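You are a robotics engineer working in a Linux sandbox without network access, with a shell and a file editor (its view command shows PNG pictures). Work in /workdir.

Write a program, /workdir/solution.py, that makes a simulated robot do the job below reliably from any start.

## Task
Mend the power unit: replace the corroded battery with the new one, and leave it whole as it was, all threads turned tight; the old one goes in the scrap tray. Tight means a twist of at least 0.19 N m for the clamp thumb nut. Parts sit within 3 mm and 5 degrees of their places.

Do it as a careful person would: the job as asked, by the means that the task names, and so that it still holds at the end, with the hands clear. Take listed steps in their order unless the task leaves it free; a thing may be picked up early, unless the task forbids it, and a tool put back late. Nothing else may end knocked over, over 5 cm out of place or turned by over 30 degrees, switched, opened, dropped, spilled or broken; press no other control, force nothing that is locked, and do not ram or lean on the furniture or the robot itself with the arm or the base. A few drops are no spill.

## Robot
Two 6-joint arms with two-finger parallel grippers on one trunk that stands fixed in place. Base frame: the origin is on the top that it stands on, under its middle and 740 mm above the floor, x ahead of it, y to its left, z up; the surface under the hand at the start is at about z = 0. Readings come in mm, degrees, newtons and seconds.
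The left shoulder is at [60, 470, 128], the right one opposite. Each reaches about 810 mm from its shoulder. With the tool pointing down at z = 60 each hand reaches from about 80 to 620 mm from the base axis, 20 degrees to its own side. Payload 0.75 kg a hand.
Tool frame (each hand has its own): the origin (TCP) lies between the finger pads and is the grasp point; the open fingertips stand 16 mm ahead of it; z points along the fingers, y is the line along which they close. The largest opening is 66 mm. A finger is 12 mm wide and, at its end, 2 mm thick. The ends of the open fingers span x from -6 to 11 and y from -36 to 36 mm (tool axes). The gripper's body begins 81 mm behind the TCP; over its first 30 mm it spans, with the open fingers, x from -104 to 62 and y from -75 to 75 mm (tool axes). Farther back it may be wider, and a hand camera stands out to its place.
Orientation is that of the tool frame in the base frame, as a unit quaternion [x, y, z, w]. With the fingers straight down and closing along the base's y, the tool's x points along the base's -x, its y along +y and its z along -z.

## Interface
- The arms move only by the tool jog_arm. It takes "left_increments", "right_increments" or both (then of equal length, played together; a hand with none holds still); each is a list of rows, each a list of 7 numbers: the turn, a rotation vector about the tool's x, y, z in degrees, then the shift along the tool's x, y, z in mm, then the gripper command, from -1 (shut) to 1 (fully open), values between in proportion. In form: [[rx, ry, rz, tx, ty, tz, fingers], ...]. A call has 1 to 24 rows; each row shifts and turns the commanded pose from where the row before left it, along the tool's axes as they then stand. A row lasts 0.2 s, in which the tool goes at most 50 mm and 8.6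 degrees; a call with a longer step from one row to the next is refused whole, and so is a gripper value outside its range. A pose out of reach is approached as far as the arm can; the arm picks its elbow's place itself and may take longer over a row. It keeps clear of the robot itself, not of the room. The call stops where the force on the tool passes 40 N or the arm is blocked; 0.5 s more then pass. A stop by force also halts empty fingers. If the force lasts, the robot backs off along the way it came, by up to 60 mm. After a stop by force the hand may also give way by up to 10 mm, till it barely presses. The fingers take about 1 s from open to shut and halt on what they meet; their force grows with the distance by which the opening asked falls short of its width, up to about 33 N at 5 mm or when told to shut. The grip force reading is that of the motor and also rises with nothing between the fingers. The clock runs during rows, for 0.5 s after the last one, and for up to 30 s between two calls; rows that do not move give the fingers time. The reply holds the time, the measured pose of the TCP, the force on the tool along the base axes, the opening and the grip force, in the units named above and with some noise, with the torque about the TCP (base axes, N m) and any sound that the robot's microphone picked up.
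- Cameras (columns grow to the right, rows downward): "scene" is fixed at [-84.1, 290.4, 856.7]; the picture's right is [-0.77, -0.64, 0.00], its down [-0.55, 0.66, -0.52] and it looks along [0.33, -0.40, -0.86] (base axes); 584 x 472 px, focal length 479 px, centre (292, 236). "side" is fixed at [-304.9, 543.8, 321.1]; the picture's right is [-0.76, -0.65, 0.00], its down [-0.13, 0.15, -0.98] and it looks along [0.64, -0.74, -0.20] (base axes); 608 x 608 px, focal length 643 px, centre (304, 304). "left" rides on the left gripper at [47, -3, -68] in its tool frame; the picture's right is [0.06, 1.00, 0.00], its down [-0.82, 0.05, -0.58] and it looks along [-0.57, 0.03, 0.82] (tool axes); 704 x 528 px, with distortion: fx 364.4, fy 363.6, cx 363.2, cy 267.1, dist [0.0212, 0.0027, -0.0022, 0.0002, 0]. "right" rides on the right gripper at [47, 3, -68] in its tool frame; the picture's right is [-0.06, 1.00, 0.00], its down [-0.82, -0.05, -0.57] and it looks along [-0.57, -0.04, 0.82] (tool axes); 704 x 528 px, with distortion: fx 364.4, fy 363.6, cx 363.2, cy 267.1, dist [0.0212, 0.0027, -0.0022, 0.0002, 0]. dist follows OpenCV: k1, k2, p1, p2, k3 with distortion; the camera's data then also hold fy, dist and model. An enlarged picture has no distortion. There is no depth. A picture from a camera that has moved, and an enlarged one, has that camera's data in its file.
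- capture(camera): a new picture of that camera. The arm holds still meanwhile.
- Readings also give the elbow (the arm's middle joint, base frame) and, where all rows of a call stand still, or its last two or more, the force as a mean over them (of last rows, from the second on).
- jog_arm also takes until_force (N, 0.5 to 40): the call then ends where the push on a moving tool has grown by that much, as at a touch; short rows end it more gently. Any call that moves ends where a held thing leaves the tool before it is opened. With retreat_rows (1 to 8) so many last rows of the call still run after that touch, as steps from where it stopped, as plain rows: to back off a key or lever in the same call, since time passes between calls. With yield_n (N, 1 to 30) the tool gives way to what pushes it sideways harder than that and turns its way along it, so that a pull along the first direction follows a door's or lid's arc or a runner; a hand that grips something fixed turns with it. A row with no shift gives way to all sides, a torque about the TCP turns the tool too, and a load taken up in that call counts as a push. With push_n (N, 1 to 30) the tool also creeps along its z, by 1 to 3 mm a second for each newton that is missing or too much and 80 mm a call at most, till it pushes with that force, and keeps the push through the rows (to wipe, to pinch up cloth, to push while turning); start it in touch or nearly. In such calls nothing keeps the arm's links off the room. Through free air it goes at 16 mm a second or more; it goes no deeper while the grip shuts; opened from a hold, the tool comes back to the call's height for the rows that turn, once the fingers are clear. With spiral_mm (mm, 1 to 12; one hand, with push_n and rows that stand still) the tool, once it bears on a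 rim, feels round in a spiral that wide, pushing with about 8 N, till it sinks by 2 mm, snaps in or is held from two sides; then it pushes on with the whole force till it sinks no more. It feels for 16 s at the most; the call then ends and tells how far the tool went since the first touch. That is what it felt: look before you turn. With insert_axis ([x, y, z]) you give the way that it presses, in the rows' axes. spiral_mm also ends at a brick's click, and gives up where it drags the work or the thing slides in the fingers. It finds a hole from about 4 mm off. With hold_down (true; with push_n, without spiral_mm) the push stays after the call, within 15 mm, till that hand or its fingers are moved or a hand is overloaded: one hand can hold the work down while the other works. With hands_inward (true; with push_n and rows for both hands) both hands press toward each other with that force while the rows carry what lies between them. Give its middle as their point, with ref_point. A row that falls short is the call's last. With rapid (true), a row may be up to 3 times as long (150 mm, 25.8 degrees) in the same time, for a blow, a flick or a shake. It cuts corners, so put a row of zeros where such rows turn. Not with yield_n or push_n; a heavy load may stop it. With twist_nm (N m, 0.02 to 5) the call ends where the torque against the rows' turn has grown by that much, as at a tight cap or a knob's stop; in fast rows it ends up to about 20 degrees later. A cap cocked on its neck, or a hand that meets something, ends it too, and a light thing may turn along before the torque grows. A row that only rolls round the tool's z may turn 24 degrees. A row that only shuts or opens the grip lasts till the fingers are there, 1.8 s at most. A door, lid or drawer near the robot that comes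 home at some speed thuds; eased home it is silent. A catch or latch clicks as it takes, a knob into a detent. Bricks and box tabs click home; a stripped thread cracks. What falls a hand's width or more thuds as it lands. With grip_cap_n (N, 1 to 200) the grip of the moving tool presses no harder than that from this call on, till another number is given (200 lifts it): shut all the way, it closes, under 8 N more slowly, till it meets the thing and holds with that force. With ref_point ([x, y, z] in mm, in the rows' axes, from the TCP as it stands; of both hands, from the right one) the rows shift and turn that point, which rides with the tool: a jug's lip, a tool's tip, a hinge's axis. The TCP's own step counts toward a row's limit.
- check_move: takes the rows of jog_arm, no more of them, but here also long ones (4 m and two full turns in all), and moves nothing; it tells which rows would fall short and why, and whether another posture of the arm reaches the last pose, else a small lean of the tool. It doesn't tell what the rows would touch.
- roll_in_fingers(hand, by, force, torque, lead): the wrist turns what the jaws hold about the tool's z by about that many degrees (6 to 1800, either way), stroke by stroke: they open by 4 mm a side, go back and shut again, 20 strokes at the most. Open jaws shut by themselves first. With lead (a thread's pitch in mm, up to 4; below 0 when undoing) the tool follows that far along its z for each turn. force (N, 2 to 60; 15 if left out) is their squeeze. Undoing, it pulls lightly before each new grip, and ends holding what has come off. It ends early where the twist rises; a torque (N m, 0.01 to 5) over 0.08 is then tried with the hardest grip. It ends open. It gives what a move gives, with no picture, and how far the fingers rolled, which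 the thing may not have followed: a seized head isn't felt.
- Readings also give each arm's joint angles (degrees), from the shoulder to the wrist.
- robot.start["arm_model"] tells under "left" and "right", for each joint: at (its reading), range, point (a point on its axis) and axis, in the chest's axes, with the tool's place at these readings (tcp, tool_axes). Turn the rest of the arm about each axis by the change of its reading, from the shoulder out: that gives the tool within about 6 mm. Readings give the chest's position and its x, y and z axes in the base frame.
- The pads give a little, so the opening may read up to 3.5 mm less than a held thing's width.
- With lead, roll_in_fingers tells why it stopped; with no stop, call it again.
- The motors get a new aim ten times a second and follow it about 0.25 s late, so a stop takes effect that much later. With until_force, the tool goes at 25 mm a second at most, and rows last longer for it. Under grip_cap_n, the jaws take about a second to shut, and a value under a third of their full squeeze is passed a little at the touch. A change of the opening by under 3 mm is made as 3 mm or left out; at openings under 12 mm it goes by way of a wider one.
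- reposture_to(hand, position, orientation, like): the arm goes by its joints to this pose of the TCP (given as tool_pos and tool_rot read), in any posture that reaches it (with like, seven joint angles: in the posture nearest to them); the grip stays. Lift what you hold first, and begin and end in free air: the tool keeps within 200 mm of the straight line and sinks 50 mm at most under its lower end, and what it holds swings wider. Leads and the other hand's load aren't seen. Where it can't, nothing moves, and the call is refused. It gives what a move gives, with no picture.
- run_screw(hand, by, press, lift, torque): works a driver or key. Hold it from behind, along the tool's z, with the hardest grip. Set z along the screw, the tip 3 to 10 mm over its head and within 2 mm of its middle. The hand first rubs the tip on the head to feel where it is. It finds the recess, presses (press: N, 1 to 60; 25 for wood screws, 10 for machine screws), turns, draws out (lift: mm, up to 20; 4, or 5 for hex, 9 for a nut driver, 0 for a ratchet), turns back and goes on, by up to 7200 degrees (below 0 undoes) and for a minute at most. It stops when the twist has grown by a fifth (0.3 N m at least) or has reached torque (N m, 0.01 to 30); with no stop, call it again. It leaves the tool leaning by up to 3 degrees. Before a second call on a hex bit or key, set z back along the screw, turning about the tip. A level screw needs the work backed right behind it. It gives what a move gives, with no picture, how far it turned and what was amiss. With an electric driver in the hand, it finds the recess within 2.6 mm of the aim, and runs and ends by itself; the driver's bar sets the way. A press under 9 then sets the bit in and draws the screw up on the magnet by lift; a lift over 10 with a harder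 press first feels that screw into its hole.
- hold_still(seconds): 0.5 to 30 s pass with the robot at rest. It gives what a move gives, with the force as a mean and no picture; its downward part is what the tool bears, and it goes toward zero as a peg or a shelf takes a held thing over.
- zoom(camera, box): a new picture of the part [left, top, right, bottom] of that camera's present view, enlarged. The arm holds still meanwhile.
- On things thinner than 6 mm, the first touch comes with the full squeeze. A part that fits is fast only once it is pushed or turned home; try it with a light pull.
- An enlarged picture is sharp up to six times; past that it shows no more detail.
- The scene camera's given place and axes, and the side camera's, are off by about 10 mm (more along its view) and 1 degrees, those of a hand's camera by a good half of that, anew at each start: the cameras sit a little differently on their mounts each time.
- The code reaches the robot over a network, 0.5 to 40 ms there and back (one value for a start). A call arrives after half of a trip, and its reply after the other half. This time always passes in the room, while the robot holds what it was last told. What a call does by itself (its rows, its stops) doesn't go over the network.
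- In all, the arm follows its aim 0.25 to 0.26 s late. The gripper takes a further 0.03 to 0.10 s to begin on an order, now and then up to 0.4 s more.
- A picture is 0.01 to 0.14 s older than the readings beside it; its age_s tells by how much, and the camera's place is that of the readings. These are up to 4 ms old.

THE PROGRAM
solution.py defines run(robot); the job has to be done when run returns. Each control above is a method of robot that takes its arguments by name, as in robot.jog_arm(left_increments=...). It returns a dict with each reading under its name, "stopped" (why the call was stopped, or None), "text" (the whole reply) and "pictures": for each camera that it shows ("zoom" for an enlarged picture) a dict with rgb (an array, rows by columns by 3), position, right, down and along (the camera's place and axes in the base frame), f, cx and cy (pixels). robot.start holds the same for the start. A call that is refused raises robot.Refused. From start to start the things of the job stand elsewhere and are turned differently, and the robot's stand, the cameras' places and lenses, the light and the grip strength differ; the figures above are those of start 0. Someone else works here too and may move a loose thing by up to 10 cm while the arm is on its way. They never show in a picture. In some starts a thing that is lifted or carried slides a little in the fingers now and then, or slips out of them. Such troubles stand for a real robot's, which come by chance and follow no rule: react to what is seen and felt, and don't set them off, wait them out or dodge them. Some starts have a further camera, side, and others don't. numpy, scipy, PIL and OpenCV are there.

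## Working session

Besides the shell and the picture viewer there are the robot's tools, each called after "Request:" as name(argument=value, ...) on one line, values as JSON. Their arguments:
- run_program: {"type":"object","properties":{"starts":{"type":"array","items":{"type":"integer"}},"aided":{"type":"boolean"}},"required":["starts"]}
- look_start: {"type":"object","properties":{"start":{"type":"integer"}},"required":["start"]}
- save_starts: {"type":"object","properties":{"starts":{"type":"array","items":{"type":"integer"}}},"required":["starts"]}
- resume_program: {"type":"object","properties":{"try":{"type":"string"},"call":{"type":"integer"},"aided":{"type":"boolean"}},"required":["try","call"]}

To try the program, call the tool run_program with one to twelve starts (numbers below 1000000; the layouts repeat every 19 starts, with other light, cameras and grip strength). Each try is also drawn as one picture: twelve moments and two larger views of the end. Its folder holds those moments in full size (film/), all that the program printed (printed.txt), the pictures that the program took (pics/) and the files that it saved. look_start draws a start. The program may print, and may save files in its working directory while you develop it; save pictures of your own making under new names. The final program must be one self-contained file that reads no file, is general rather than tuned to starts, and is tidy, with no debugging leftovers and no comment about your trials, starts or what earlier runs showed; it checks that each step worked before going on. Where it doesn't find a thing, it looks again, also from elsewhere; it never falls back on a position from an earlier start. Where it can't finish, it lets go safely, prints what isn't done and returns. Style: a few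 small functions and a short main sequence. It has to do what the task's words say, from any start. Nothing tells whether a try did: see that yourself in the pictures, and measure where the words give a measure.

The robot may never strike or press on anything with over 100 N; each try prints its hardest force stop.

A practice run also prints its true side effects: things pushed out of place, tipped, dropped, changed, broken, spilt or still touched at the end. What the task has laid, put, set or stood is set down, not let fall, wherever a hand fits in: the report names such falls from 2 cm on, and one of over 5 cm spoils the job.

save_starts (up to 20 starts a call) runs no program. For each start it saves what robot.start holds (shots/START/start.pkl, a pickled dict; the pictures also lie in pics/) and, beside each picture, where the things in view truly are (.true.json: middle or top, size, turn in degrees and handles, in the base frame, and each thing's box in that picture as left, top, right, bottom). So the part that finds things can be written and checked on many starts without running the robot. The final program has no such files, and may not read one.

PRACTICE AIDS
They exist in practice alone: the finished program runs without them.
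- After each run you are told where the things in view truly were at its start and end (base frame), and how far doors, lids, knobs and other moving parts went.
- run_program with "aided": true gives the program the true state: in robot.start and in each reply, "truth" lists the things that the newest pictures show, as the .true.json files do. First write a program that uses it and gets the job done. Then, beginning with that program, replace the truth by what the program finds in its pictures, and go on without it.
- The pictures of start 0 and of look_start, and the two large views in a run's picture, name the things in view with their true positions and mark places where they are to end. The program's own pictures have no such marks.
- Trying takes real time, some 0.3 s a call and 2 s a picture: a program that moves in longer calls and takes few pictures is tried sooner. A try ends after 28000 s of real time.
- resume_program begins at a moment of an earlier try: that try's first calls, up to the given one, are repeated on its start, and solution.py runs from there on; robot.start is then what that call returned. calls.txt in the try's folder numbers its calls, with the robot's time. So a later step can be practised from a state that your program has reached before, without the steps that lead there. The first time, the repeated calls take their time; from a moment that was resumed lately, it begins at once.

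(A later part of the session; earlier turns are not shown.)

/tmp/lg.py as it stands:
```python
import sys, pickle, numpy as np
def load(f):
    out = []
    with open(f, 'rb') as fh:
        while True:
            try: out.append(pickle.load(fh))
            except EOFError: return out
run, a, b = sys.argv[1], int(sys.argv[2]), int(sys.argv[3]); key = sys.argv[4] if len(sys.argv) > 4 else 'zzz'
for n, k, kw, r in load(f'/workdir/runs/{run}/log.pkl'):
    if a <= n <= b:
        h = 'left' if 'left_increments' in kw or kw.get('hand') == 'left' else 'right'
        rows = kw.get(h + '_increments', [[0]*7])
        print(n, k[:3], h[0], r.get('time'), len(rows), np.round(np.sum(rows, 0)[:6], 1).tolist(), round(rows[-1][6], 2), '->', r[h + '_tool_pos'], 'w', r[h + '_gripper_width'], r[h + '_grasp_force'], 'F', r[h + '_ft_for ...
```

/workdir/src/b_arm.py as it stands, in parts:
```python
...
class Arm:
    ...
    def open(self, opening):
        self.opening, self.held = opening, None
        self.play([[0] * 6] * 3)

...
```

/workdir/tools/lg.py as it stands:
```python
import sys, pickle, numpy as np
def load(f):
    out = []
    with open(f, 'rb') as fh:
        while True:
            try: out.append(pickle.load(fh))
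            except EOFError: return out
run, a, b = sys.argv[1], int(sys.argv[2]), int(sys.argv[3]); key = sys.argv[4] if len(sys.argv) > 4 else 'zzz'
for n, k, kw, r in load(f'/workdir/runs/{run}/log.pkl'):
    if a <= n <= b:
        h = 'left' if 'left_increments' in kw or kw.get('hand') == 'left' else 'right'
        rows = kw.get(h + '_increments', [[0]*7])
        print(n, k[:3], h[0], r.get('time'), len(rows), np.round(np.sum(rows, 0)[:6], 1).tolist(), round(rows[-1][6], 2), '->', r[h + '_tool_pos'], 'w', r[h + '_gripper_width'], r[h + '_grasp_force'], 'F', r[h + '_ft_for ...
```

```bash
cd /workdir; python3 tools/lg.py 052_start1 112 164 | cut -c1-170; python3 tools/lg.py 052_start1 498 537 | cut -c1-170
```

```text
113 jog r 162.5 3 [0.1, 0.2, 0.0, -0.1, -1.1, 21.7] 0.33 -> [261.9, -151.9, 88.7] w 43.8 0.2 F [0.3, 0.1, 1.4] T -0.03  []
114 jog r 163.2 1 [0.1, 0.4, 0.2, -0.2, 0.5, 3.0] 0.33 -> [261.6, -152.5, 84.5] w 43.8 0.1 F [1.1, -0.1, 1.9] T 0.03  []
115 jog r 163.9 1 [0.3, -0.5, -0.3, -2.7, -0.8, -3.0] 0.33 -> [261.5, -151.5, 83.9] w 43.8 0.0 F [0.3, -0.2, 0.9] T -0.01  []
116 jog r 165.0 3 [0.0, 0.0, 0.0, 0.0, 0.0, 0.0] 0.33 -> [261.6, -151.3, 83.8] w 43.8 0.0 F [0.2, -0.7, 0.3] T 0.01  []
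117 jog r 165.8 1 [0.7, -1.2, -0.0, -0.6, -0.1, -11.1] 0.33 -> [260.7, -151.3, 84.0] w 43.8 0.1 F [0.7, 0.8, -2.1] T 0.0  []
118 jog r 166.5 1 [-0.1, -0.1, 0.2, 0.4, -0.6, -1.7] 0.33 -> [260.4, -151.4, 84.2] w 43.8 0.0 F [0.7, 0.1, -1.8] T 0.01  []
119 jog r 167.2 1 [0.0, -0.2, 0.2, 0.3, -0.9, -1.5] 0.33 -> [260.1, -151.9, 84.6] w 43.8 0.2 F [-1.1, 1.0, -3.7] T -0.05  []
120 jog r 167.9 1 [0.2, -0.4, 0.2, -0.7, -1.5, -1.1] 0.33 -> [261.7, -152.6, 85.8] w 43.8 0.0 F [0.6, -0.4, -2.5] T 0.03  []
121 jog r 170.2 9 [0.0, 0.0, 197.4, 0.0, 0.0, 0.0] 0.33 -> [263.5, -151.3, 89.1] w 43.8 0.1 F [2.3, 3.3, -1.3] T -0.01  []
122 jog r 171.7 3 [0.0, 0.0, 0.0, 0.0, 0.0, 0.0] -1.0 -> [262.2, -150.8, 89.2] w 23.8 33.4 F [1.3, 3.8, -0.3] T 0.02  []
123 jog r 175.4 15 [0.0, 0.0, -330.0, 0.0, 0.0, 0.0] -1.0 -> [262.7, -150.9, 90.4] w 22.9 33.0 F [-0.6, 1.1, -0.1] T -0.04  []
124 jog r 177.1 3 [0.0, 0.0, 0.0, 0.0, 0.0, 0.0] 0.33 -> [262.9, -150.7, 90.7] w 43.8 0.1 F [-0.2, 0.6, -1.8] T 0.03  []
125 jog r 178.1 2 [0.1, 0.0, 0.3, -1.9, -0.1, 4.7] 0.33 -> [263.6, -149.9, 89.2] w 43.8 0.1 F [1.5, 3.4, 0.3] T 0.0  []
126 jog r 179.0 2 [-0.3, -0.8, 0.0, -3.5, 0.1, 2.6] 0.33 -> [261.9, -152.6, 86.4] w 43.8 0.1 F [1.7, 3.8, 0.7] T 0.03  []
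127 jog r 182.5 15 [0.0, 0.0, 330.0, 0.0, 0.0, 0.0] 0.33 -> [259.9, -153.8, 85.2] w 43.8 0.0 F [1.3, 1.4, -1.2] T -0.01  []
128 jog r 184.0 3 [0.0, 0.0, 0.0, 0.0, 0.0, 0.0] -1.0 -> [261.2, -154.4, 85.3] w 23.2 32.6 F [2.2, 4.2, -0.2] T 0.0  []
129 jog r 187.7 16 [0.0, 0.0, -330.1, 0.0, 0.0, 0.0] -1.0 -> [255.1, -154.6, 86.1] w 22.9 33.1 F [-5.3, -4.3, 5.3] T -0.01  []
130 jog r 190.3 3 [0.0, 0.0, 0.0, 0.0, 0.0, 0.0] 0.33 -> [255.1, -154.7, 86.0] w 43.8 0.1 F [0.5, 1.1, 0.1] T 0.01  []
131 jog r 191.4 3 [-0.2, -1.6, 0.2, 1.7, -0.2, 3.4] 0.33 -> [258.8, -153.0, 87.7] w 43.8 0.2 F [-2.3, -3.6, -1.7] T 0.0  []
132 jog r 192.1 1 [-0.0, 0.1, -0.0, 2.8, 0.7, 0.1] 0.33 -> [261.6, -151.9, 87.9] w 43.8 0.0 F [-2.8, -2.9, 0.0] T -0.02  []
133 jog r 195.8 16 [0.0, 0.0, 330.1, 0.0, 0.0, 0.0] 0.33 -> [262.5, -151.0, 87.8] w 43.8 0.2 F [-1.8, -2.3, -0.1] T 0.01  []
134 jog r 197.4 3 [0.0, 0.0, 0.0, 0.0, 0.0, 0.0] -1.0 -> [258.9, -148.8, 87.6] w 22.9 33.1 F [-5.7, -2.6, 0.1] T -0.04  []
135 jog r 201.1 16 [0.0, 0.0, -330.1, 0.0, 0.0, 0.0] -1.0 -> [259.7, -150.8, 87.8] w 22.9 33.0 F [-3.8, -0.1, 1.2] T -0.02  []
136 jog r 202.4 3 [0.0, 0.0, 0.0, 0.0, 0.0, 0.0] 0.33 -> [261.4, -151.4, 87.9] w 43.8 0.1 F [-1.8, -1.9, 0.5] T -0.01  []
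137 jog r 206.1 16 [0.0, 0.0, 330.1, 0.0, 0.0, 0.0] 0.33 -> [263.0, -150.6, 87.8] w 43.8 0.1 F [0.2, 0.1, 1.0] T 0.02  []
138 jog r 207.6 3 [0.0, 0.0, 0.0, 0.0, 0.0, 0.0] -1.0 -> [259.1, -148.4, 87.8] w 22.9 32.7 F [-4.4, -0.3, 2.8] T -0.02  []
139 jog r 211.3 16 [0.0, 0.0, -330.1, 0.0, 0.0, 0.0] -1.0 -> [260.1, -150.8, 87.4] w 22.9 33.3 F [-4.9, -1.9, -0.2] T -0.01  []
140 jog r 213.1 3 [0.0, 0.0, 0.0, 0.0, 0.0, 0.0] 0.33 -> [260.0, -150.8, 87.4] w 43.8 0.1 F [0.5, 0.2, -0.1] T -0.04  []
141 jog r 213.8 1 [0.0, -0.1, 0.6, 0.1, 0.1, -3.2] 0.33 -> [260.9, -151.4, 87.3] w 43.8 0.1 F [-1.6, -0.5, -1.2] T 0.01  []
142 jog r 214.5 1 [0.4, 1.3, -0.0, 0.7, 0.0, -11.0] 0.33 -> [261.4, -152.1, 89.0] w 43.8 0.2 F [-0.5, -0.2, -3.1] T -0.01  []
143 jog r 218.0 15 [0.0, 0.0, 329.6, 0.0, 0.0, 0.0] 0.33 -> [263.7, -151.6, 91.7] w 43.8 0.0 F [1.4, 1.6, -1.2] T 0.03  []
144 jog r 219.5 3 [0.0, 0.0, 0.0, 0.0, 0.0, 0.0] -1.0 -> [258.7, -149.0, 91.9] w 22.9 32.7 F [-3.3, 3.7, -4.2] T -0.01  []
145 jog r 223.2 16 [0.0, 0.0, -330.1, 0.0, 0.0, 0.0] -1.0 -> [260.9, -150.6, 92.5] w 22.9 32.4 F [-1.9, 1.5, -6.2] T -0.07  []
146 jog r 225.4 3 [0.0, 0.0, 0.0, 0.0, 0.0, 0.0] 0.33 -> [261.0, -150.7, 92.4] w 43.8 0.0 F [0.6, 0.7, 0.6] T -0.01  []
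147 jog r 226.1 1 [-0.0, -0.2, 0.6, -1.4, 0.6, 2.5] 0.33 -> [262.3, -150.9, 92.7] w 43.8 0.0 F [1.5, 2.2, 0.5] T -0.02  []
148 jog r 226.8 1 [0.3, -0.2, 0.2, -1.1, -0.1, 2.4] 0.33 -> [263.2, -151.2, 92.8] w 43.8 0.0 F [1.5, 2.1, 0.1] T 0.04  []
149 jog r 227.7 2 [0.2, -0.3, -0.1, -1.8, -1.7, 2.6] 0.33 -> [261.2, -150.9, 90.1] w 43.8 0.0 F [2.3, 3.2, 0.5] T -0.01  []
150 jog r 231.2 15 [0.0, 0.0, 329.7, 0.0, 0.0, 0.0] 0.33 -> [260.0, -151.5, 89.6] w 43.8 0.2 F [2.0, 3.1, -0.1] T 0.04  []
151 jog r 232.8 3 [0.0, 0.0, 0.0, 0.0, 0.0, 0.0] -1.0 -> [259.4, -150.2, 89.7] w 22.9 33.2 F [2.4, 3.5, 0.3] T 0.0  []
152 jog r 236.3 15 [0.0, 0.0, -330.0, 0.0, 0.0, 0.0] -1.0 -> [260.2, -151.2, 90.0] w 22.9 33.3 F [0.9, 4.9, 1.2] T 0.0  []
153 jog r 237.0 1 [0.3, 0.7, 0.8, 0.4, -0.6, -6.9] -1.0 -> [260.1, -151.1, 90.0] w 22.9 33.3 F [2.4, 5.9, -10.7] T 0.04  []
154 jog r 237.7 1 [-0.3, -0.7, -0.8, -0.5, 0.7, 6.9] -1.0 -> [260.2, -151.2, 90.0] w 22.9 33.2 F [0.8, 2.1, -0.2] T 0.0  []
155 jog r 239.4 3 [0.0, 0.0, 0.0, 0.0, 0.0, 0.0] 0.33 -> [260.3, -151.3, 90.0] w 43.8 0.0 F [0.0, 1.5, -0.7] T -0.03  []
156 jog r 243.1 16 [0.0, 0.0, 330.1, 0.0, 0.0, 0.0] 0.33 -> [260.2, -152.1, 90.4] w 43.8 0.1 F [0.0, 0.4, -0.1] T -0.01  []
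157 jog r 244.6 3 [0.0, 0.0, 0.0, 0.0, 0.0, 0.0] -1.0 -> [258.8, -151.3, 89.9] w 22.9 32.7 F [0.0, 2.9, 0.4] T 0.02  []
158 jog r 248.4 16 [0.0, 0.0, -330.1, 0.0, 0.0, 0.0] -1.0 -> [259.4, -152.2, 90.5] w 22.9 33.1 F [-0.3, 1.4, 1.5] T -0.02  []
159 jog r 249.2 1 [0.4, 0.5, 0.5, -1.0, -0.7, -7.4] -1.0 -> [259.2, -152.3, 90.8] w 22.9 32.9 F [2.0, 3.8, -4.4] T 0.03  []
160 jog r 250.0 1 [0.2, -0.0, 0.3, 0.1, 0.4, -2.0] -1.0 -> [259.1, -152.2, 92.4] w 22.9 33.0 F [1.3, 2.2, -4.1] T 0.01  []
161 jog r 250.7 1 [0.0, 0.0, 0.1, 0.0, -0.1, -2.0] -1.0 -> [258.7, -152.5, 95.5] w 22.9 33.0 F [0.8, 2.6, -1.5] T 0.03  []
162 jog r 253.0 9 [0.0, 0.1, -0.1, -0.9, -0.2, -10.9] -1.0 -> [257.1, -155.5, 103.9] w 22.9 32.9 F [-0.5, 0.0, -4.1] T 0.03  []
163 jog r 254.2 3 [-0.1, -0.9, 0.1, -3.7, 0.2, -6.3] -1.0 -> [254.7, -158.7, 109.6] w 22.9 33.1 F [-0.8, 0.2, -3.9] T 0.0  []
498 jog r 646.7 1 [-0.0, -0.2, 0.0, -0.1, 0.1, 1.7] -1.0 -> [257.3, -20.6, 94.9] w 22.6 32.7 F [-0.3, -0.6, 3.0] T 0.01  []
499 jog r 647.4 1 [0.1, 0.7, -0.0, 0.6, -0.1, -1.9] -1.0 -> [257.3, -20.6, 94.9] w 22.6 32.9 F [0.2, 2.1, 7.1] T 0.0  []
500 jog r 651.1 16 [0.0, 0.0, 330.4, 0.0, 0.0, 0.0] -1.0 -> [257.2, -20.8, 94.2] w 22.6 33.0 F [0.1, -1.1, 3.5] T 0.04  []
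501 jog r 651.8 1 [-0.0, 0.1, -0.6, 0.7, 0.1, -5.1] -1.0 -> [257.1, -20.8, 94.2] w 22.6 32.6 F [0.0, -2.3, -3.8] T 0.0  []
502 jog r 652.6 1 [-0.4, 1.6, -0.2, 0.4, -0.1, -16.6] -1.0 -> [254.6, -22.2, 94.7] w 22.6 33.3 F [-1.5, -6.4, -19.1] T 0.0  []
503 jog r 653.4 1 [0.5, -1.7, 0.8, -1.7, -0.1, 21.7] -1.0 -> [254.7, -22.4, 94.4] w 22.6 32.9 F [-1.3, -2.3, 10.4] T 0.08  []
504 jog r 654.1 1 [-0.1, 0.4, -0.1, -1.6, -1.7, -9.3] -1.0 -> [254.6, -22.3, 94.4] w 22.6 33.1 F [-1.8, -2.2, -4.3] T 0.02  []
505 jog r 655.8 3 [0.0, 0.0, 0.0, 0.0, 0.0, 0.0] 0.33 -> [254.5, -22.3, 94.4] w 43.8 0.0 F [-0.2, 0.8, 0.1] T 0.0  []
506 jog r 657.1 4 [0.3, -0.9, -0.2, 1.2, 3.2, 17.8] 0.33 -> [256.0, -20.9, 87.1] w 43.8 0.1 F [-0.8, -2.4, 1.1] T 0.02  []
507 jog r 657.8 1 [0.0, 0.0, 0.0, 0.4, 0.9, 2.2] 0.33 -> [256.6, -20.2, 84.1] w 43.8 0.0 F [-1.7, -2.7, 0.1] T -0.03  []
508 jog r 661.4 15 [0.0, 0.0, -329.6, 0.0, 0.0, 0.0] 0.33 -> [258.2, -20.3, 83.0] w 43.8 0.0 F [-0.1, -2.5, 0.2] T 0.01  []
509 jog r 662.9 3 [0.0, 0.0, 0.0, 0.0, 0.0, 0.0] -1.0 -> [257.4, -19.5, 83.1] w 22.9 33.1 F [-1.3, -2.2, 2.2] T -0.05  []
510 jog r 666.6 16 [0.0, 0.0, 330.1, 0.0, 0.0, 0.0] -1.0 -> [255.6, -19.1, 81.1] w 22.9 32.6 F [-0.3, 0.9, 2.1] T 0.03  []
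511 jog r 667.9 3 [0.0, 0.0, 0.0, 0.0, 0.0, 0.0] 0.33 -> [256.7, -19.6, 80.5] w 43.8 0.1 F [0.6, 3.6, 0.8] T -0.02  []
512 jog r 668.8 2 [-0.4, 2.0, -0.1, 1.4, 0.5, -16.9] 0.33 -> [258.0, -21.9, 81.4] w 43.8 0.1 F [0.3, -0.6, -2.5] T 0.07  []
513 jog r 669.7 2 [-0.2, 0.4, -0.2, 1.0, -1.4, -3.5] 0.33 -> [258.4, -21.0, 83.6] w 43.8 0.0 F [0.1, 1.0, -1.5] T 0.03  []
514 jog r 670.4 1 [0.2, 0.1, -0.2, 0.1, -1.8, -1.2] 0.33 -> [257.8, -20.8, 85.3] w 43.8 0.2 F [-0.8, 0.7, -2.2] T 0.02  []
515 jog r 673.9 15 [0.0, 0.0, -329.7, 0.0, 0.0, 0.0] 0.33 -> [256.7, -19.4, 88.2] w 43.8 0.1 F [1.1, 4.2, 0.5] T 0.01  []
516 jog r 675.4 3 [0.0, 0.0, 0.0, 0.0, 0.0, 0.0] -1.0 -> [257.3, -19.4, 88.5] w 22.9 33.1 F [1.4, 2.1, -3.6] T -0.03  []
517 jog r 679.0 15 [0.0, 0.0, 330.0, 0.0, 0.0, 0.0] -1.0 -> [255.2, -17.6, 87.7] w 22.9 32.7 F [3.0, 7.2, -2.4] T 0.05  []
518 jog r 680.8 3 [0.0, 0.0, 0.0, 0.0, 0.0, 0.0] 0.33 -> [255.1, -17.6, 87.7] w 43.8 0.0 F [-0.2, -1.4, -0.4] T 0.0  []
519 jog r 681.7 2 [-0.1, 0.8, -0.6, -1.4, 0.9, 2.0] 0.33 -> [256.2, -18.5, 87.5] w 43.8 0.2 F [2.9, 6.7, 0.0] T 0.02  []
520 jog r 682.6 2 [0.1, -0.3, 0.0, -2.1, 1.1, 2.6] 0.33 -> [256.7, -20.4, 84.8] w 43.8 0.1 F [2.8, 6.5, -0.9] T 0.0  []
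521 jog r 686.1 15 [0.0, 0.0, -329.2, 0.0, 0.0, 0.0] 0.33 -> [257.4, -21.7, 84.8] w 43.8 0.1 F [1.6, 3.6, -1.5] T 0.03  []
522 jog r 687.6 3 [0.0, 0.0, 0.0, 0.0, 0.0, 0.0] -1.0 -> [254.9, -21.0, 85.1] w 23.2 33.2 F [0.0, 2.4, -3.0] T 0.0  []
523 jog r 691.2 15 [0.0, 0.0, 330.0, 0.0, 0.0, 0.0] -1.0 -> [254.9, -20.9, 84.7] w 22.9 33.2 F [0.2, 5.2, 0.5] T 0.01  []
524 jog r 692.7 3 [0.0, 0.0, 0.0, 0.0, 0.0, 0.0] 0.33 -> [257.2, -21.9, 85.2] w 43.8 0.0 F [0.4, 1.0, -1.4] T -0.01  []
525 jog r 696.4 16 [0.0, 0.0, -330.1, 0.0, 0.0, 0.0] 0.33 -> [257.8, -22.7, 86.4] w 43.8 0.0 F [1.9, 2.5, -0.4] T 0.0  []
526 jog r 697.7 3 [0.0, 0.0, 0.0, 0.0, 0.0, 0.0] -1.0 -> [254.5, -21.3, 86.6] w 22.9 33.3 F [-0.6, 4.9, 0.0] T 0.04  []
527 jog r 701.4 16 [0.0, 0.0, 330.1, 0.0, 0.0, 0.0] -1.0 -> [254.5, -21.4, 86.2] w 22.9 32.5 F [-1.5, 1.5, -0.9] T 0.04  []
528 jog r 702.9 3 [0.0, 0.0, 0.0, 0.0, 0.0, 0.0] 0.33 -> [256.4, -21.8, 86.5] w 43.8 0.0 F [0.3, -0.3, -1.0] T -0.04  []
529 jog r 703.6 1 [0.3, -0.8, -0.6, 0.8, 0.4, 11.9] 0.33 -> [257.4, -20.3, 86.6] w 43.8 0.0 F [-1.0, 0.1, 0.6] T -0.02  []
530 jog r 704.4 1 [0.1, -0.5, -0.1, -0.5, -0.3, 1.8] 0.33 -> [257.4, -20.4, 86.5] w 43.8 0.1 F [-1.3, -2.8, -0.4] T -0.02  []
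531 jog r 705.0 1 [0.1, -0.5, -0.1, -0.4, -0.4, 1.7] 0.33 -> [256.6, -22.2, 85.5] w 43.8 0.1 F [-3.4, -6.0, -0.2] T -0.02  []
532 jog r 705.8 1 [-0.1, 0.3, 0.2, 1.8, 0.2, 0.6] 0.33 -> [257.6, -20.3, 84.0] w 43.8 0.1 F [-2.6, -6.0, -1.2] T -0.01  []
533 jog r 709.3 15 [0.0, 0.0, -329.2, 0.0, 0.0, 0.0] 0.33 -> [258.4, -19.0, 83.2] w 43.8 0.1 F [0.2, 2.0, 1.1] T 0.0  []
534 jog r 710.8 3 [0.0, 0.0, 0.0, 0.0, 0.0, 0.0] -1.0 -> [257.3, -18.5, 83.2] w 22.9 32.9 F [-1.2, -1.3, 1.4] T -0.03  []
535 jog r 714.5 16 [0.0, 0.0, 330.1, 0.0, 0.0, 0.0] -1.0 -> [255.5, -17.9, 81.8] w 22.9 32.2 F [0.4, 0.8, -0.2] T 0.03  []
536 jog r 716.0 3 [0.0, 0.0, 0.0, 0.0, 0.0, 0.0] 0.33 -> [255.9, -19.0, 82.1] w 43.8 0.1 F [-1.2, -4.3, -1.2] T 0.01  []
537 jog r 717.3 4 [-0.4, 1.4, -0.3, 2.5, -1.1, -36.7] 0.33 -> [257.2, -19.5, 100.5] w 43.8 0.1 F [-0.7, 0.0, -2.8] T -0.04  []
```

```bash
cd /workdir; cut -c1-190 runs/052_start2/printed.txt | sed -n '18,200p'; python3 tools/lg.py 052_start2 276 287 "new batt"| cut -c1-200
```

```text
  L011 #27 power uni q0.75 d [-1.6 -1.4 -0.1 -0.4 -0.4 -0.1] at [197.2 -80.3  -0.1  -0.4  -0.4  -0.1] [241 -50  39]y-90t0
  L012 #29 power uni q0.57 d [ 0.2  0.3  0.7 -0.3 -0.4  0. ] at [196.7 -77.6   0.7  -0.3  -0.4   0.3] [241 -50  39]y-90t0
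   cal right [ 0.6 -0.1 -0.   1.1  3.  -1.1] [ 0.2  0.9 -0.2  0.3  0.  -0. ] res [0.6 0.3 0.5 0.2 0.2 0.6]
   cal left [ 2.1 -1.2  0.2 -2.5  2.1  1. ] [ 4.2  1.6 -0.6 -0.3  0.3 -0. ] res [1.  0.9 0.5 0.7 0.5]
   spot [280   0] [ 263. -341.   -9.] 0.57
   spot [ 263. -341.] [ 235. -337.    0.] 0.96
  L013 #34 scrap tra q0.95 d [ 4.2  0.9 -1.7 -0.1  0.3  0.4] at [ 239.2 -336.1   -1.7   -0.1    0.3    0.4] [ 251 -340   15]y-90t0
   spot [280   0] [270. 193. 129.] 0.74
   spot [270. 193.] [245. 193. 126.] 0.75
  L014 #38 new batte q0.67 d [-1.2 -0.1 -0.6  0.  -0.1  0.5] at [245.8 192.1  -0.6   0.1  -0.  126.5] [262 190  28]y36t0
== fetch call 38 t 73.5 cpu 14
== conn call 38 t 73.5 cpu 14
   place connector [-85.8 -22.4   0. ] 0.0 s
  L015 #42 power uni q0.84 d [ 0.2  0.7 -0.5  0.3 -0.1 -0.1] at [196.1 -77.   -0.5   0.3  -0.1   0.3] [241 -50  39]y-90t0
   settle right 5 [ 0.4 -0.7  0.3  0.1  0.2 -0.2]
  L016 #49 power uni q0.78 d [ 0.2 -0.   0.4 -0.1 -0.  -0.1] at [196.3 -77.   -0.    0.3  -0.1   0.2] [241 -50  39]y-90t0
   settle right 4 [-0.6 -0.4 -1.  -0.3 -0.1 -0. ]
   closed right 12.8 [  -0.1    0.    28.1  127.3 -127.3   -0. ]
    #55 jog_arm  ['heard: pop']
  L017 #57 connector q0.69 d [-0.4 -0.9  0.7 -0.3 -0.1  0. ] at [224.4 -81.1  83.   -0.8   0.1   0.4] [242 -83  95]y-90t1
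  L018 #61 connector q0.80 d [-0.1  0.2 -0.8  0.8  0.  -0.1] at [110.7 -98.3  16.6   1.1  -0.    0.2] [128 -99  30]y-90t1
   lower [-0.1 -0.3 -0.4  0.2 -0.   0.1] F [0.9, 1.2, 14.5]
== nut0 call 70 t 110.5 cpu 16
   place thumb nut [ -46.3 -133.    -0. ] 0.1 s
  L019 #74 power uni q0.92 d [ 0.2 -1.3  0.  -0.1 -0.   0.1] at [196.5 -78.3  -0.    0.2  -0.1   0.3] [241 -50  39]y-90t0
   settle right 4 [-0.6  0.5  0.4 -0.1  0.1  0.1]
  L020 #80 power uni q0.93 d [-0.3  0.5  0.2 -0.  -0.  -0.1] at [196.2 -77.8   0.1   0.2  -0.1   0.2] [241 -50  39]y-90t0
   settle right 2 [ 0.4 -0.5 -0.6 -0.3 -0.2  0.1]
    tw #86 -165 [ 196.4 -147.3   86.9] 22.7 0.03 [(-90.0, 69.0), (-128.0, 70.0)] [([59.0, 69.0], 0)]
    tw #92 -165 [ 197.3 -145.2   91.3] 22.7 0.0 [(-90.0, 69.0), (-161.0, 71.0)] [([59.0, 69.0], 0)]
    tw #96 -165 [ 198.  -144.6   91.6] 22.7 -0.01 [(-90.0, 69.0), (163.0, 72.0)] [([59.0, 69.0], 0)]
    tw #105 -165 [ 197.6 -144.9   92.6] 22.7 -0.04 [(-90.0, 69.0), (127.0, 73.0)] [([59.0, 69.0], 0)]
    tw #109 -165 [ 197.5 -144.9   92.1] 22.7 -0.04 [(-90.0, 69.0), (91.0, 73.0)] [([59.0, 69.0], 0)]
    tw #116 -165 [ 195.8 -147.1   93.6] 22.7 -0.01 [(-90.0, 69.0), (54.0, 74.0)] [([59.0, 69.0], 0)]
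   gives False [0.4, 1.2, 0.8]
    tw #122 -165 [ 196.2 -146.9   93.4] 22.7 0.0 [(-90.0, 69.0), (19.0, 75.0)] [([59.0, 69.0], 0)]
   gives True [-0.2, 0.1, -3.4]
  L021 #128 thumb nut q0.58 d [-0.3  0.2  0.   0.  -0.   0. ] at [ 195.5 -150.6   96.7   -0.1   -2.2 -125.8] [213 -12  75]y-90t0 [ 212 -152  104]y19t3
  L022 #131 thumb nut q0.46 d [-0.2 -0.2 -0.  -0.   0.   0. ] at [ 150.8 -209.3   14.2    0.3   -0.3    0.1] [213 -12  75]y-90t0 [ 165 -211   22]y-125t1
   lower [-0.5  0.1 -1.6  0.2  0.2  0.3] F [1.1, -1.1, 9.6]
== nut1 call 139 t 222.9 cpu 17
   place thumb nut [ -96.2 -102.2   -0. ] 0.1 s
  L023 #143 power uni q0.81 d [-1.5  0.6 -0.5  0.   0.3  0. ] at [194.7 -77.2  -0.4   0.2   0.1   0.3] [241 -50  39]y-90t0
   settle right 1 [ 0.3 -0.   1.6 -0.   0.   0.1]
  L024 #146 power uni q0.83 d [ 0.2 -0.5 -0.  -0.  -0.1  0. ] at [194.9 -77.7  -0.4   0.2   0.    0.3] [241 -50  39]y-90t0
   settle right 3 [ 0.  -0.7 -1.2 -0.1  0.1  0. ]
    tw #153 -165 [195.   -9.6  88.8] 22.7 -0.01 [(-123.0, 70.0), (-125.0, 0.0)] [([59.0, 69.0], 0)]
    tw #157 -165 [195.4  -8.9  88.5] 22.7 -0.03 [(-155.0, 71.0), (-125.0, 0.0)] [([59.0, 69.0], 0)]
    tw #163 -165 [194.8  -9.5  91.3] 23.0 -0.02 [(170.0, 72.0), (-125.0, 0.0)] [([59.0, 69.0], 0)]
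    tw #167 -165 [194.6  -9.9  93.6] 23.0 -0.03 [(135.0, 73.0), (-125.0, 0.0)] [([59.0, 69.0], 0)]
    tw #171 -165 [194.5 -10.3  95.3] 23.0 -0.04 [(101.0, 73.0), (-125.0, 0.0)] [([59.0, 69.0], 0)]
    tw #176 -165 [194.4 -10.8  93.1] 23.4 -0.02 [(66.0, 74.0), (-125.0, 0.0)] [([59.0, 69.0], 0)]
   gives False [0.0, -2.4, 0.1]
    tw #183 -165 [194.8 -10.1  93. ] 23.7 0.02 [(35.0, 75.0), (-125.0, 0.0)] [([59.0, 69.0], 0)]
   gives True [-0.5, 0.1, -2.8]
  L025 #191 thumb nut q0.69 d [ 2.   0.2  0.  -0.  -0.  -0. ] at [ 193.3  -14.5   91.1   -0.4   -0.7 -121.2] [212 -16  99]y35t1 [ 164 -211    6]y-125t0
  L026 #194 thumb nut q0.38 d [-0.2 -0.   0.  -0.  -0.   0. ] at [ 100.2 -178.4   16.7    0.6   -0.2   -0.1] [ 115 -180   25]y-114t0 [ 164 -211    6]y-125t0
   lower [-0.3 -2.3 -2.1 -0.5 -0.1 -0.1] F [0.9, -0.8, 9.7]
== bar call 201 t 330.2 cpu 19
   place clamp bar [-114.9 -172.3   90. ] 0.1 s
  L027 #205 power uni q0.91 d [ 1.3 -0.   0.5  0.1 -0.1 -0.1] at [196.2 -77.7   0.    0.2  -0.1   0.2] [241 -50  39]y-90t0
   settle right 2 [ 0.1 -0.  -0.5 -0.1 -0.1 -0.1]
  L028 #209 power uni q0.89 d [-0.6 -0.4 -0.1 -0.   0.2  0.1] at [195.7 -78.1  -0.1   0.2   0.1   0.3] [241 -50  39]y-90t0
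   settle right 2 [ 0.3  0.6 -0.8  0.1  0.3  0.2]
   closed right 16.6 [   0.3   -0.    17.1  127.3 -127.3   -0. ]
  L029 #215 clamp bar q0.92 d [-0.6  0.2 -0.5 -0.9  0.1  0.1] at [194.1 -78.4  76.9  -1.6   0.9  -0.3] [211 -81  82]y-91t1
  L030 #219 clamp bar q0.89 d [-0.  -2.1  0.5  0.6 -0.1  0. ] at [  82.8 -249.5   18.6    0.9   -0.2   90.7] [  95 -249   24]y0t1
   lower [-0.1  1.8 -0.3 -0.  -0.1  0.1] F [0.0, -1.4, 15.6]
== old call 226 t 359.6 cpu 20
  L031 #230 power uni q0.88 d [ 0.1  0.2 -0.3  0.  -0.1 -0. ] at [195.8 -77.9  -0.4   0.2  -0.    0.3] [241 -50  39]y-90t0
   settle right 4 [-0.2 -0.3  0.6  0.   0.3 -0.2]
  L032 #236 power uni q0.84 d [ 0.2 -0.   0.4 -0.  -0.1  0. ] at [196.  -77.9   0.    0.2  -0.2   0.3] [241 -50  39]y-90t0
   settle right 2 [ 0.4 -0.1 -0.1  0.1 -0.2 -0.1]
   closed right 42.6 [  -0.7    0.    45.7  127.3 -127.3   -0. ]
  L033 #242 old batte q0.59 d [-0.7  0.2 -1.2  0.4  0.2 -0.1] at [195.2 -79.3  14.1  -0.8   0.    0.2] [212 -81  43]y-90t1
  L034 #246 old batte q0.54 d [ 0.3  0.1  0.3  0.2 -0.4  0. ] at [ 241.3 -336.4   19.2    0.6   -0.4    0.4] [ 254 -340   47]y-90t0
   lower [-0.2  1.6  1.   0.1 -0.4 -0.3] F [-3.3, 0.4, 17.1]
== NEW call 254 t 394.0 cpu 22
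  L035 #259 new batte q0.02 d [-4.6 -0.   0.4 -0.1  0.  -1.3] at [248.5 188.4  -0.2   0.1  -0.1 125.1] [308 160  28]y38t0
trouble: the new battery is not where it was thought to be
   spot [245.8 192.1] [323.8 143.1 126. ] 0.85
  L036 #261 new batte q0.94 d [-2.9 -1.5 -2.   0.2  0.4  1.5] at [326.7 141.6  -2.   -0.3   0.4 127.5] [343 137  28]y38t0
  L037 #264 new batte q0.72 d [-4.8  2.4 -0.9  0.4 -0.2  0.9] at [327.7 136.3  -2.9   0.2   0.7 128.4] [343 137  28]y38t0
   settle left 1 [ 0.1 -0.6 -2.2 -0.2  0.3  0.2]
  L038 #267 new batte q0.55 d [-1.3  0.6  0.5  0.1 -0.1  0. ] at [328.1 135.   -2.4   0.4   0.7 128.4] [343 137  28]y38t0
   settle left 4 [ 0.6 -0.4 -0.7 -0.  -0.2 -0. ]
   closed left 42.6 [  -0.5   -0.    47.7 -127.3 -127.3    0. ]
  L039 #275 new batte q0.54 d [-0.4  0.3  0.5 -0.3 -0.3  0.1] at [324.5 138.5   0.1   2.   -0.1 128.5] [340 140  30]y38t1
  L040 #280 new batte q0.58 d [-0.3  0.1  0.1 -0.2  0.2 -0.2] at [193.1 -81.1  41.6   0.3  -0.1  -0.4] [212 -83  69]y-91t0
  L041 #280 power uni q0.75 d [-1.8 -0.4  0.9  0.2 -0.   0.4] at [194.2 -78.4   0.9   0.3  -0.2   0.7] [241 -50  39]y-90t0
    #287 jog_arm  ['stops so far: 1', 'stopped in row 1 (left hand): the arm was blocked; the commanded pose is now the measured one']
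trouble: stopped in row 1 (left hand): the arm was blocked; the commanded pose is now the measured one
TROUBLE stopped in row 1 (left hand): the arm was blocked; the commanded pose is now the measured one call 287
  File "solution.py", line 941, in persist
    return step()
  File "solution.py", line 957, in <lambda>
    ("NEW", lambda: put_in(bench, bench.new)), ("BAR", lambda: put_in(bench, bench.bar)),
                    ~~~~~~^^^^^^^^^^^^^^^^^^
  File "solution.py", line 922, in put_in
    line_up(bench, arm, part)
    ~~~~~~~^^^^^^^^^^^^^^^^^^
  File "solution.py", line 897, in line_up
    arm.settle(arm.hover(entry(), 6), 1)
    ~~~~~~~~~~^^^^^^^^^^^^^^^^^^^^^^^^^^

== end call 287
276 jog l 420.2 5 [0.0, 0.2, 0.7, 5.6, -0.2, -96.1] -1.0 -> [335.8, 136.1, 132.0] w 42.6 33.0 F [-0.5, 0.0, -9.5] T -0.02  [([340.0, 140.0, 122.0], 2)]
277 jog l 425.8 24 [1.0, -2.6, 103.2, 62.0, -164.5, 24.3] -1.0 -> [235.5, -39.8, 137.0] w 42.6 32.7 F [-2.3, 8.4, -7.4] T -0.01  [([240.0, -38.0, 127.0], 4)]
278 jog l 427.5 6 [0.2, -1.1, 25.9, -34.5, -35.6, 4.4] -1.0 -> [211.6, -82.9, 136.3] w 42.6 32.7 F [-3.3, 10.5, -9.0] T -0.04  [([216.0, -82.0, 127.0], 5)]
279 jog l 428.6 3 [2.4, 4.8, -0.2, 5.6, -0.8, 59.5] -1.0 -> [208.6, -84.8, 77.7] w 42.6 33.0 F [-3.4, 12.2, -7.4] T 0.01  [([212.0, -83.0, 69.0], 0)]
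281 jog l 430.2 2 [-0.6, -0.9, -1.1, 1.2, 1.1, 10.1] -1.0 -> [209.4, -84.7, 58.0] w 42.6 32.8 F [2.5, -6.8, -4.1] T -0.01  [([213.0, -83.0, 49.0], 1)]
282 jog l 430.9 1 [0.0, -0.7, -0.2, 1.0, -1.1, -4.3] -1.0 -> [208.7, -81.9, 47.3] w 42.6 33.4 F [4.3, -13.2, -6.5] T -0.08  [([212.0, -80.0, 38.0], 1)]
283 jog l 431.9 2 [-0.2, -1.1, 0.0, -1.8, -0.8, -15.0] -1.0 -> [208.6, -81.6, 47.7] w 42.6 32.9 F [3.2, -9.5, -12.0] T -0.03  [([212.0, -80.0, 38.0], 1)]
284 jog l 432.8 2 [-0.2, -0.9, -0.0, -2.4, -1.6, -14.6] -1.0 -> [208.6, -81.8, 50.0] w 42.6 32.8 F [6.1, -16.4, -9.3] T -0.16  [([212.0, -80.0, 41.0], 0)]
285 jog l 433.8 2 [-0.2, -0.9, -0.1, -1.9, -0.6, -12.3] -1.0 -> [207.6, -80.3, 55.7] w 42.6 32.6 F [2.6, -9.1, -10.5] T -0.03  [([211.0, -78.0, 46.0], 1)]
286 jog l 434.5 1 [-0.5, -1.4, 0.4, -3.3, 0.9, -6.7] -1.0 -> [207.6, -81.8, 57.0] w 42.6 32.5 F [4.4, -13.8, -9.6] T -0.02  [([211.0, -80.0, 47.0], 0)]
287 jog l 435.6 1 [-0.3, -0.8, 0.3, -1.3, 0.6, -4.5] -1.0 -> [208.0, -82.6, 57.3] w 42.6 33.0 F [-2.2, 8.5, -6.1] T 0.0 stopped in row 1 (left hand): the arm was blocked; the comma [([212.0, -81.0, 48
```

```bash
cd /workdir; head -c 2500 runs/004_start1/printed.txt; ls runs/004_start1; python3 - <<'EOF'
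import pickle
s=pickle.load(open('shots/1/start.pkl','rb'))
print(s['arm_model']['right'])
EOF
```

```text
calls.txt
film
film.png
log.npy
pics
printed.txt
solution.py
{'at': [37.95, -3.94, 0.0, 90.2, -0.05, 94.31, 37.88], 'range': [[-175.0, 175.0], [-104.0, 70.0], [0.0, 0.0], [2.0, 178.0], [-175.0, 175.0], [-105.0, 126.0], [-175.0, 175.0]], 'point': [[60.0, -470.0, -48.0], [60.0, -470.0, 0.0], [60.0, -470.0, 0.0], [90.6, -446.1, 303.4], [248.0, -323.4, 316.5], [326.7, -262.0, 323.0], [325.9, -262.7, 218.2]], 'axis': [[0.0, 0.0, 1.0], [-0.615, 0.7885, 0.0], [0.0, 0.0, 0.0], [-0.615, 0.7885, 0.0], [0.7868, 0.6137, 0.0652], [-0.615, 0.7885, -0.0009], [-0.0073, -0.0069, -0.9999]], 'slides': [False, False, False, False, False, False, False], 'tcp': [325.3, -263.4, 123.2], 'tool_axes': [[-1.0, -0.0003, 0.0065], [-0.0004, 1.0, -0.0069], [-0.0065, -0.0069, -1.0]]}
```

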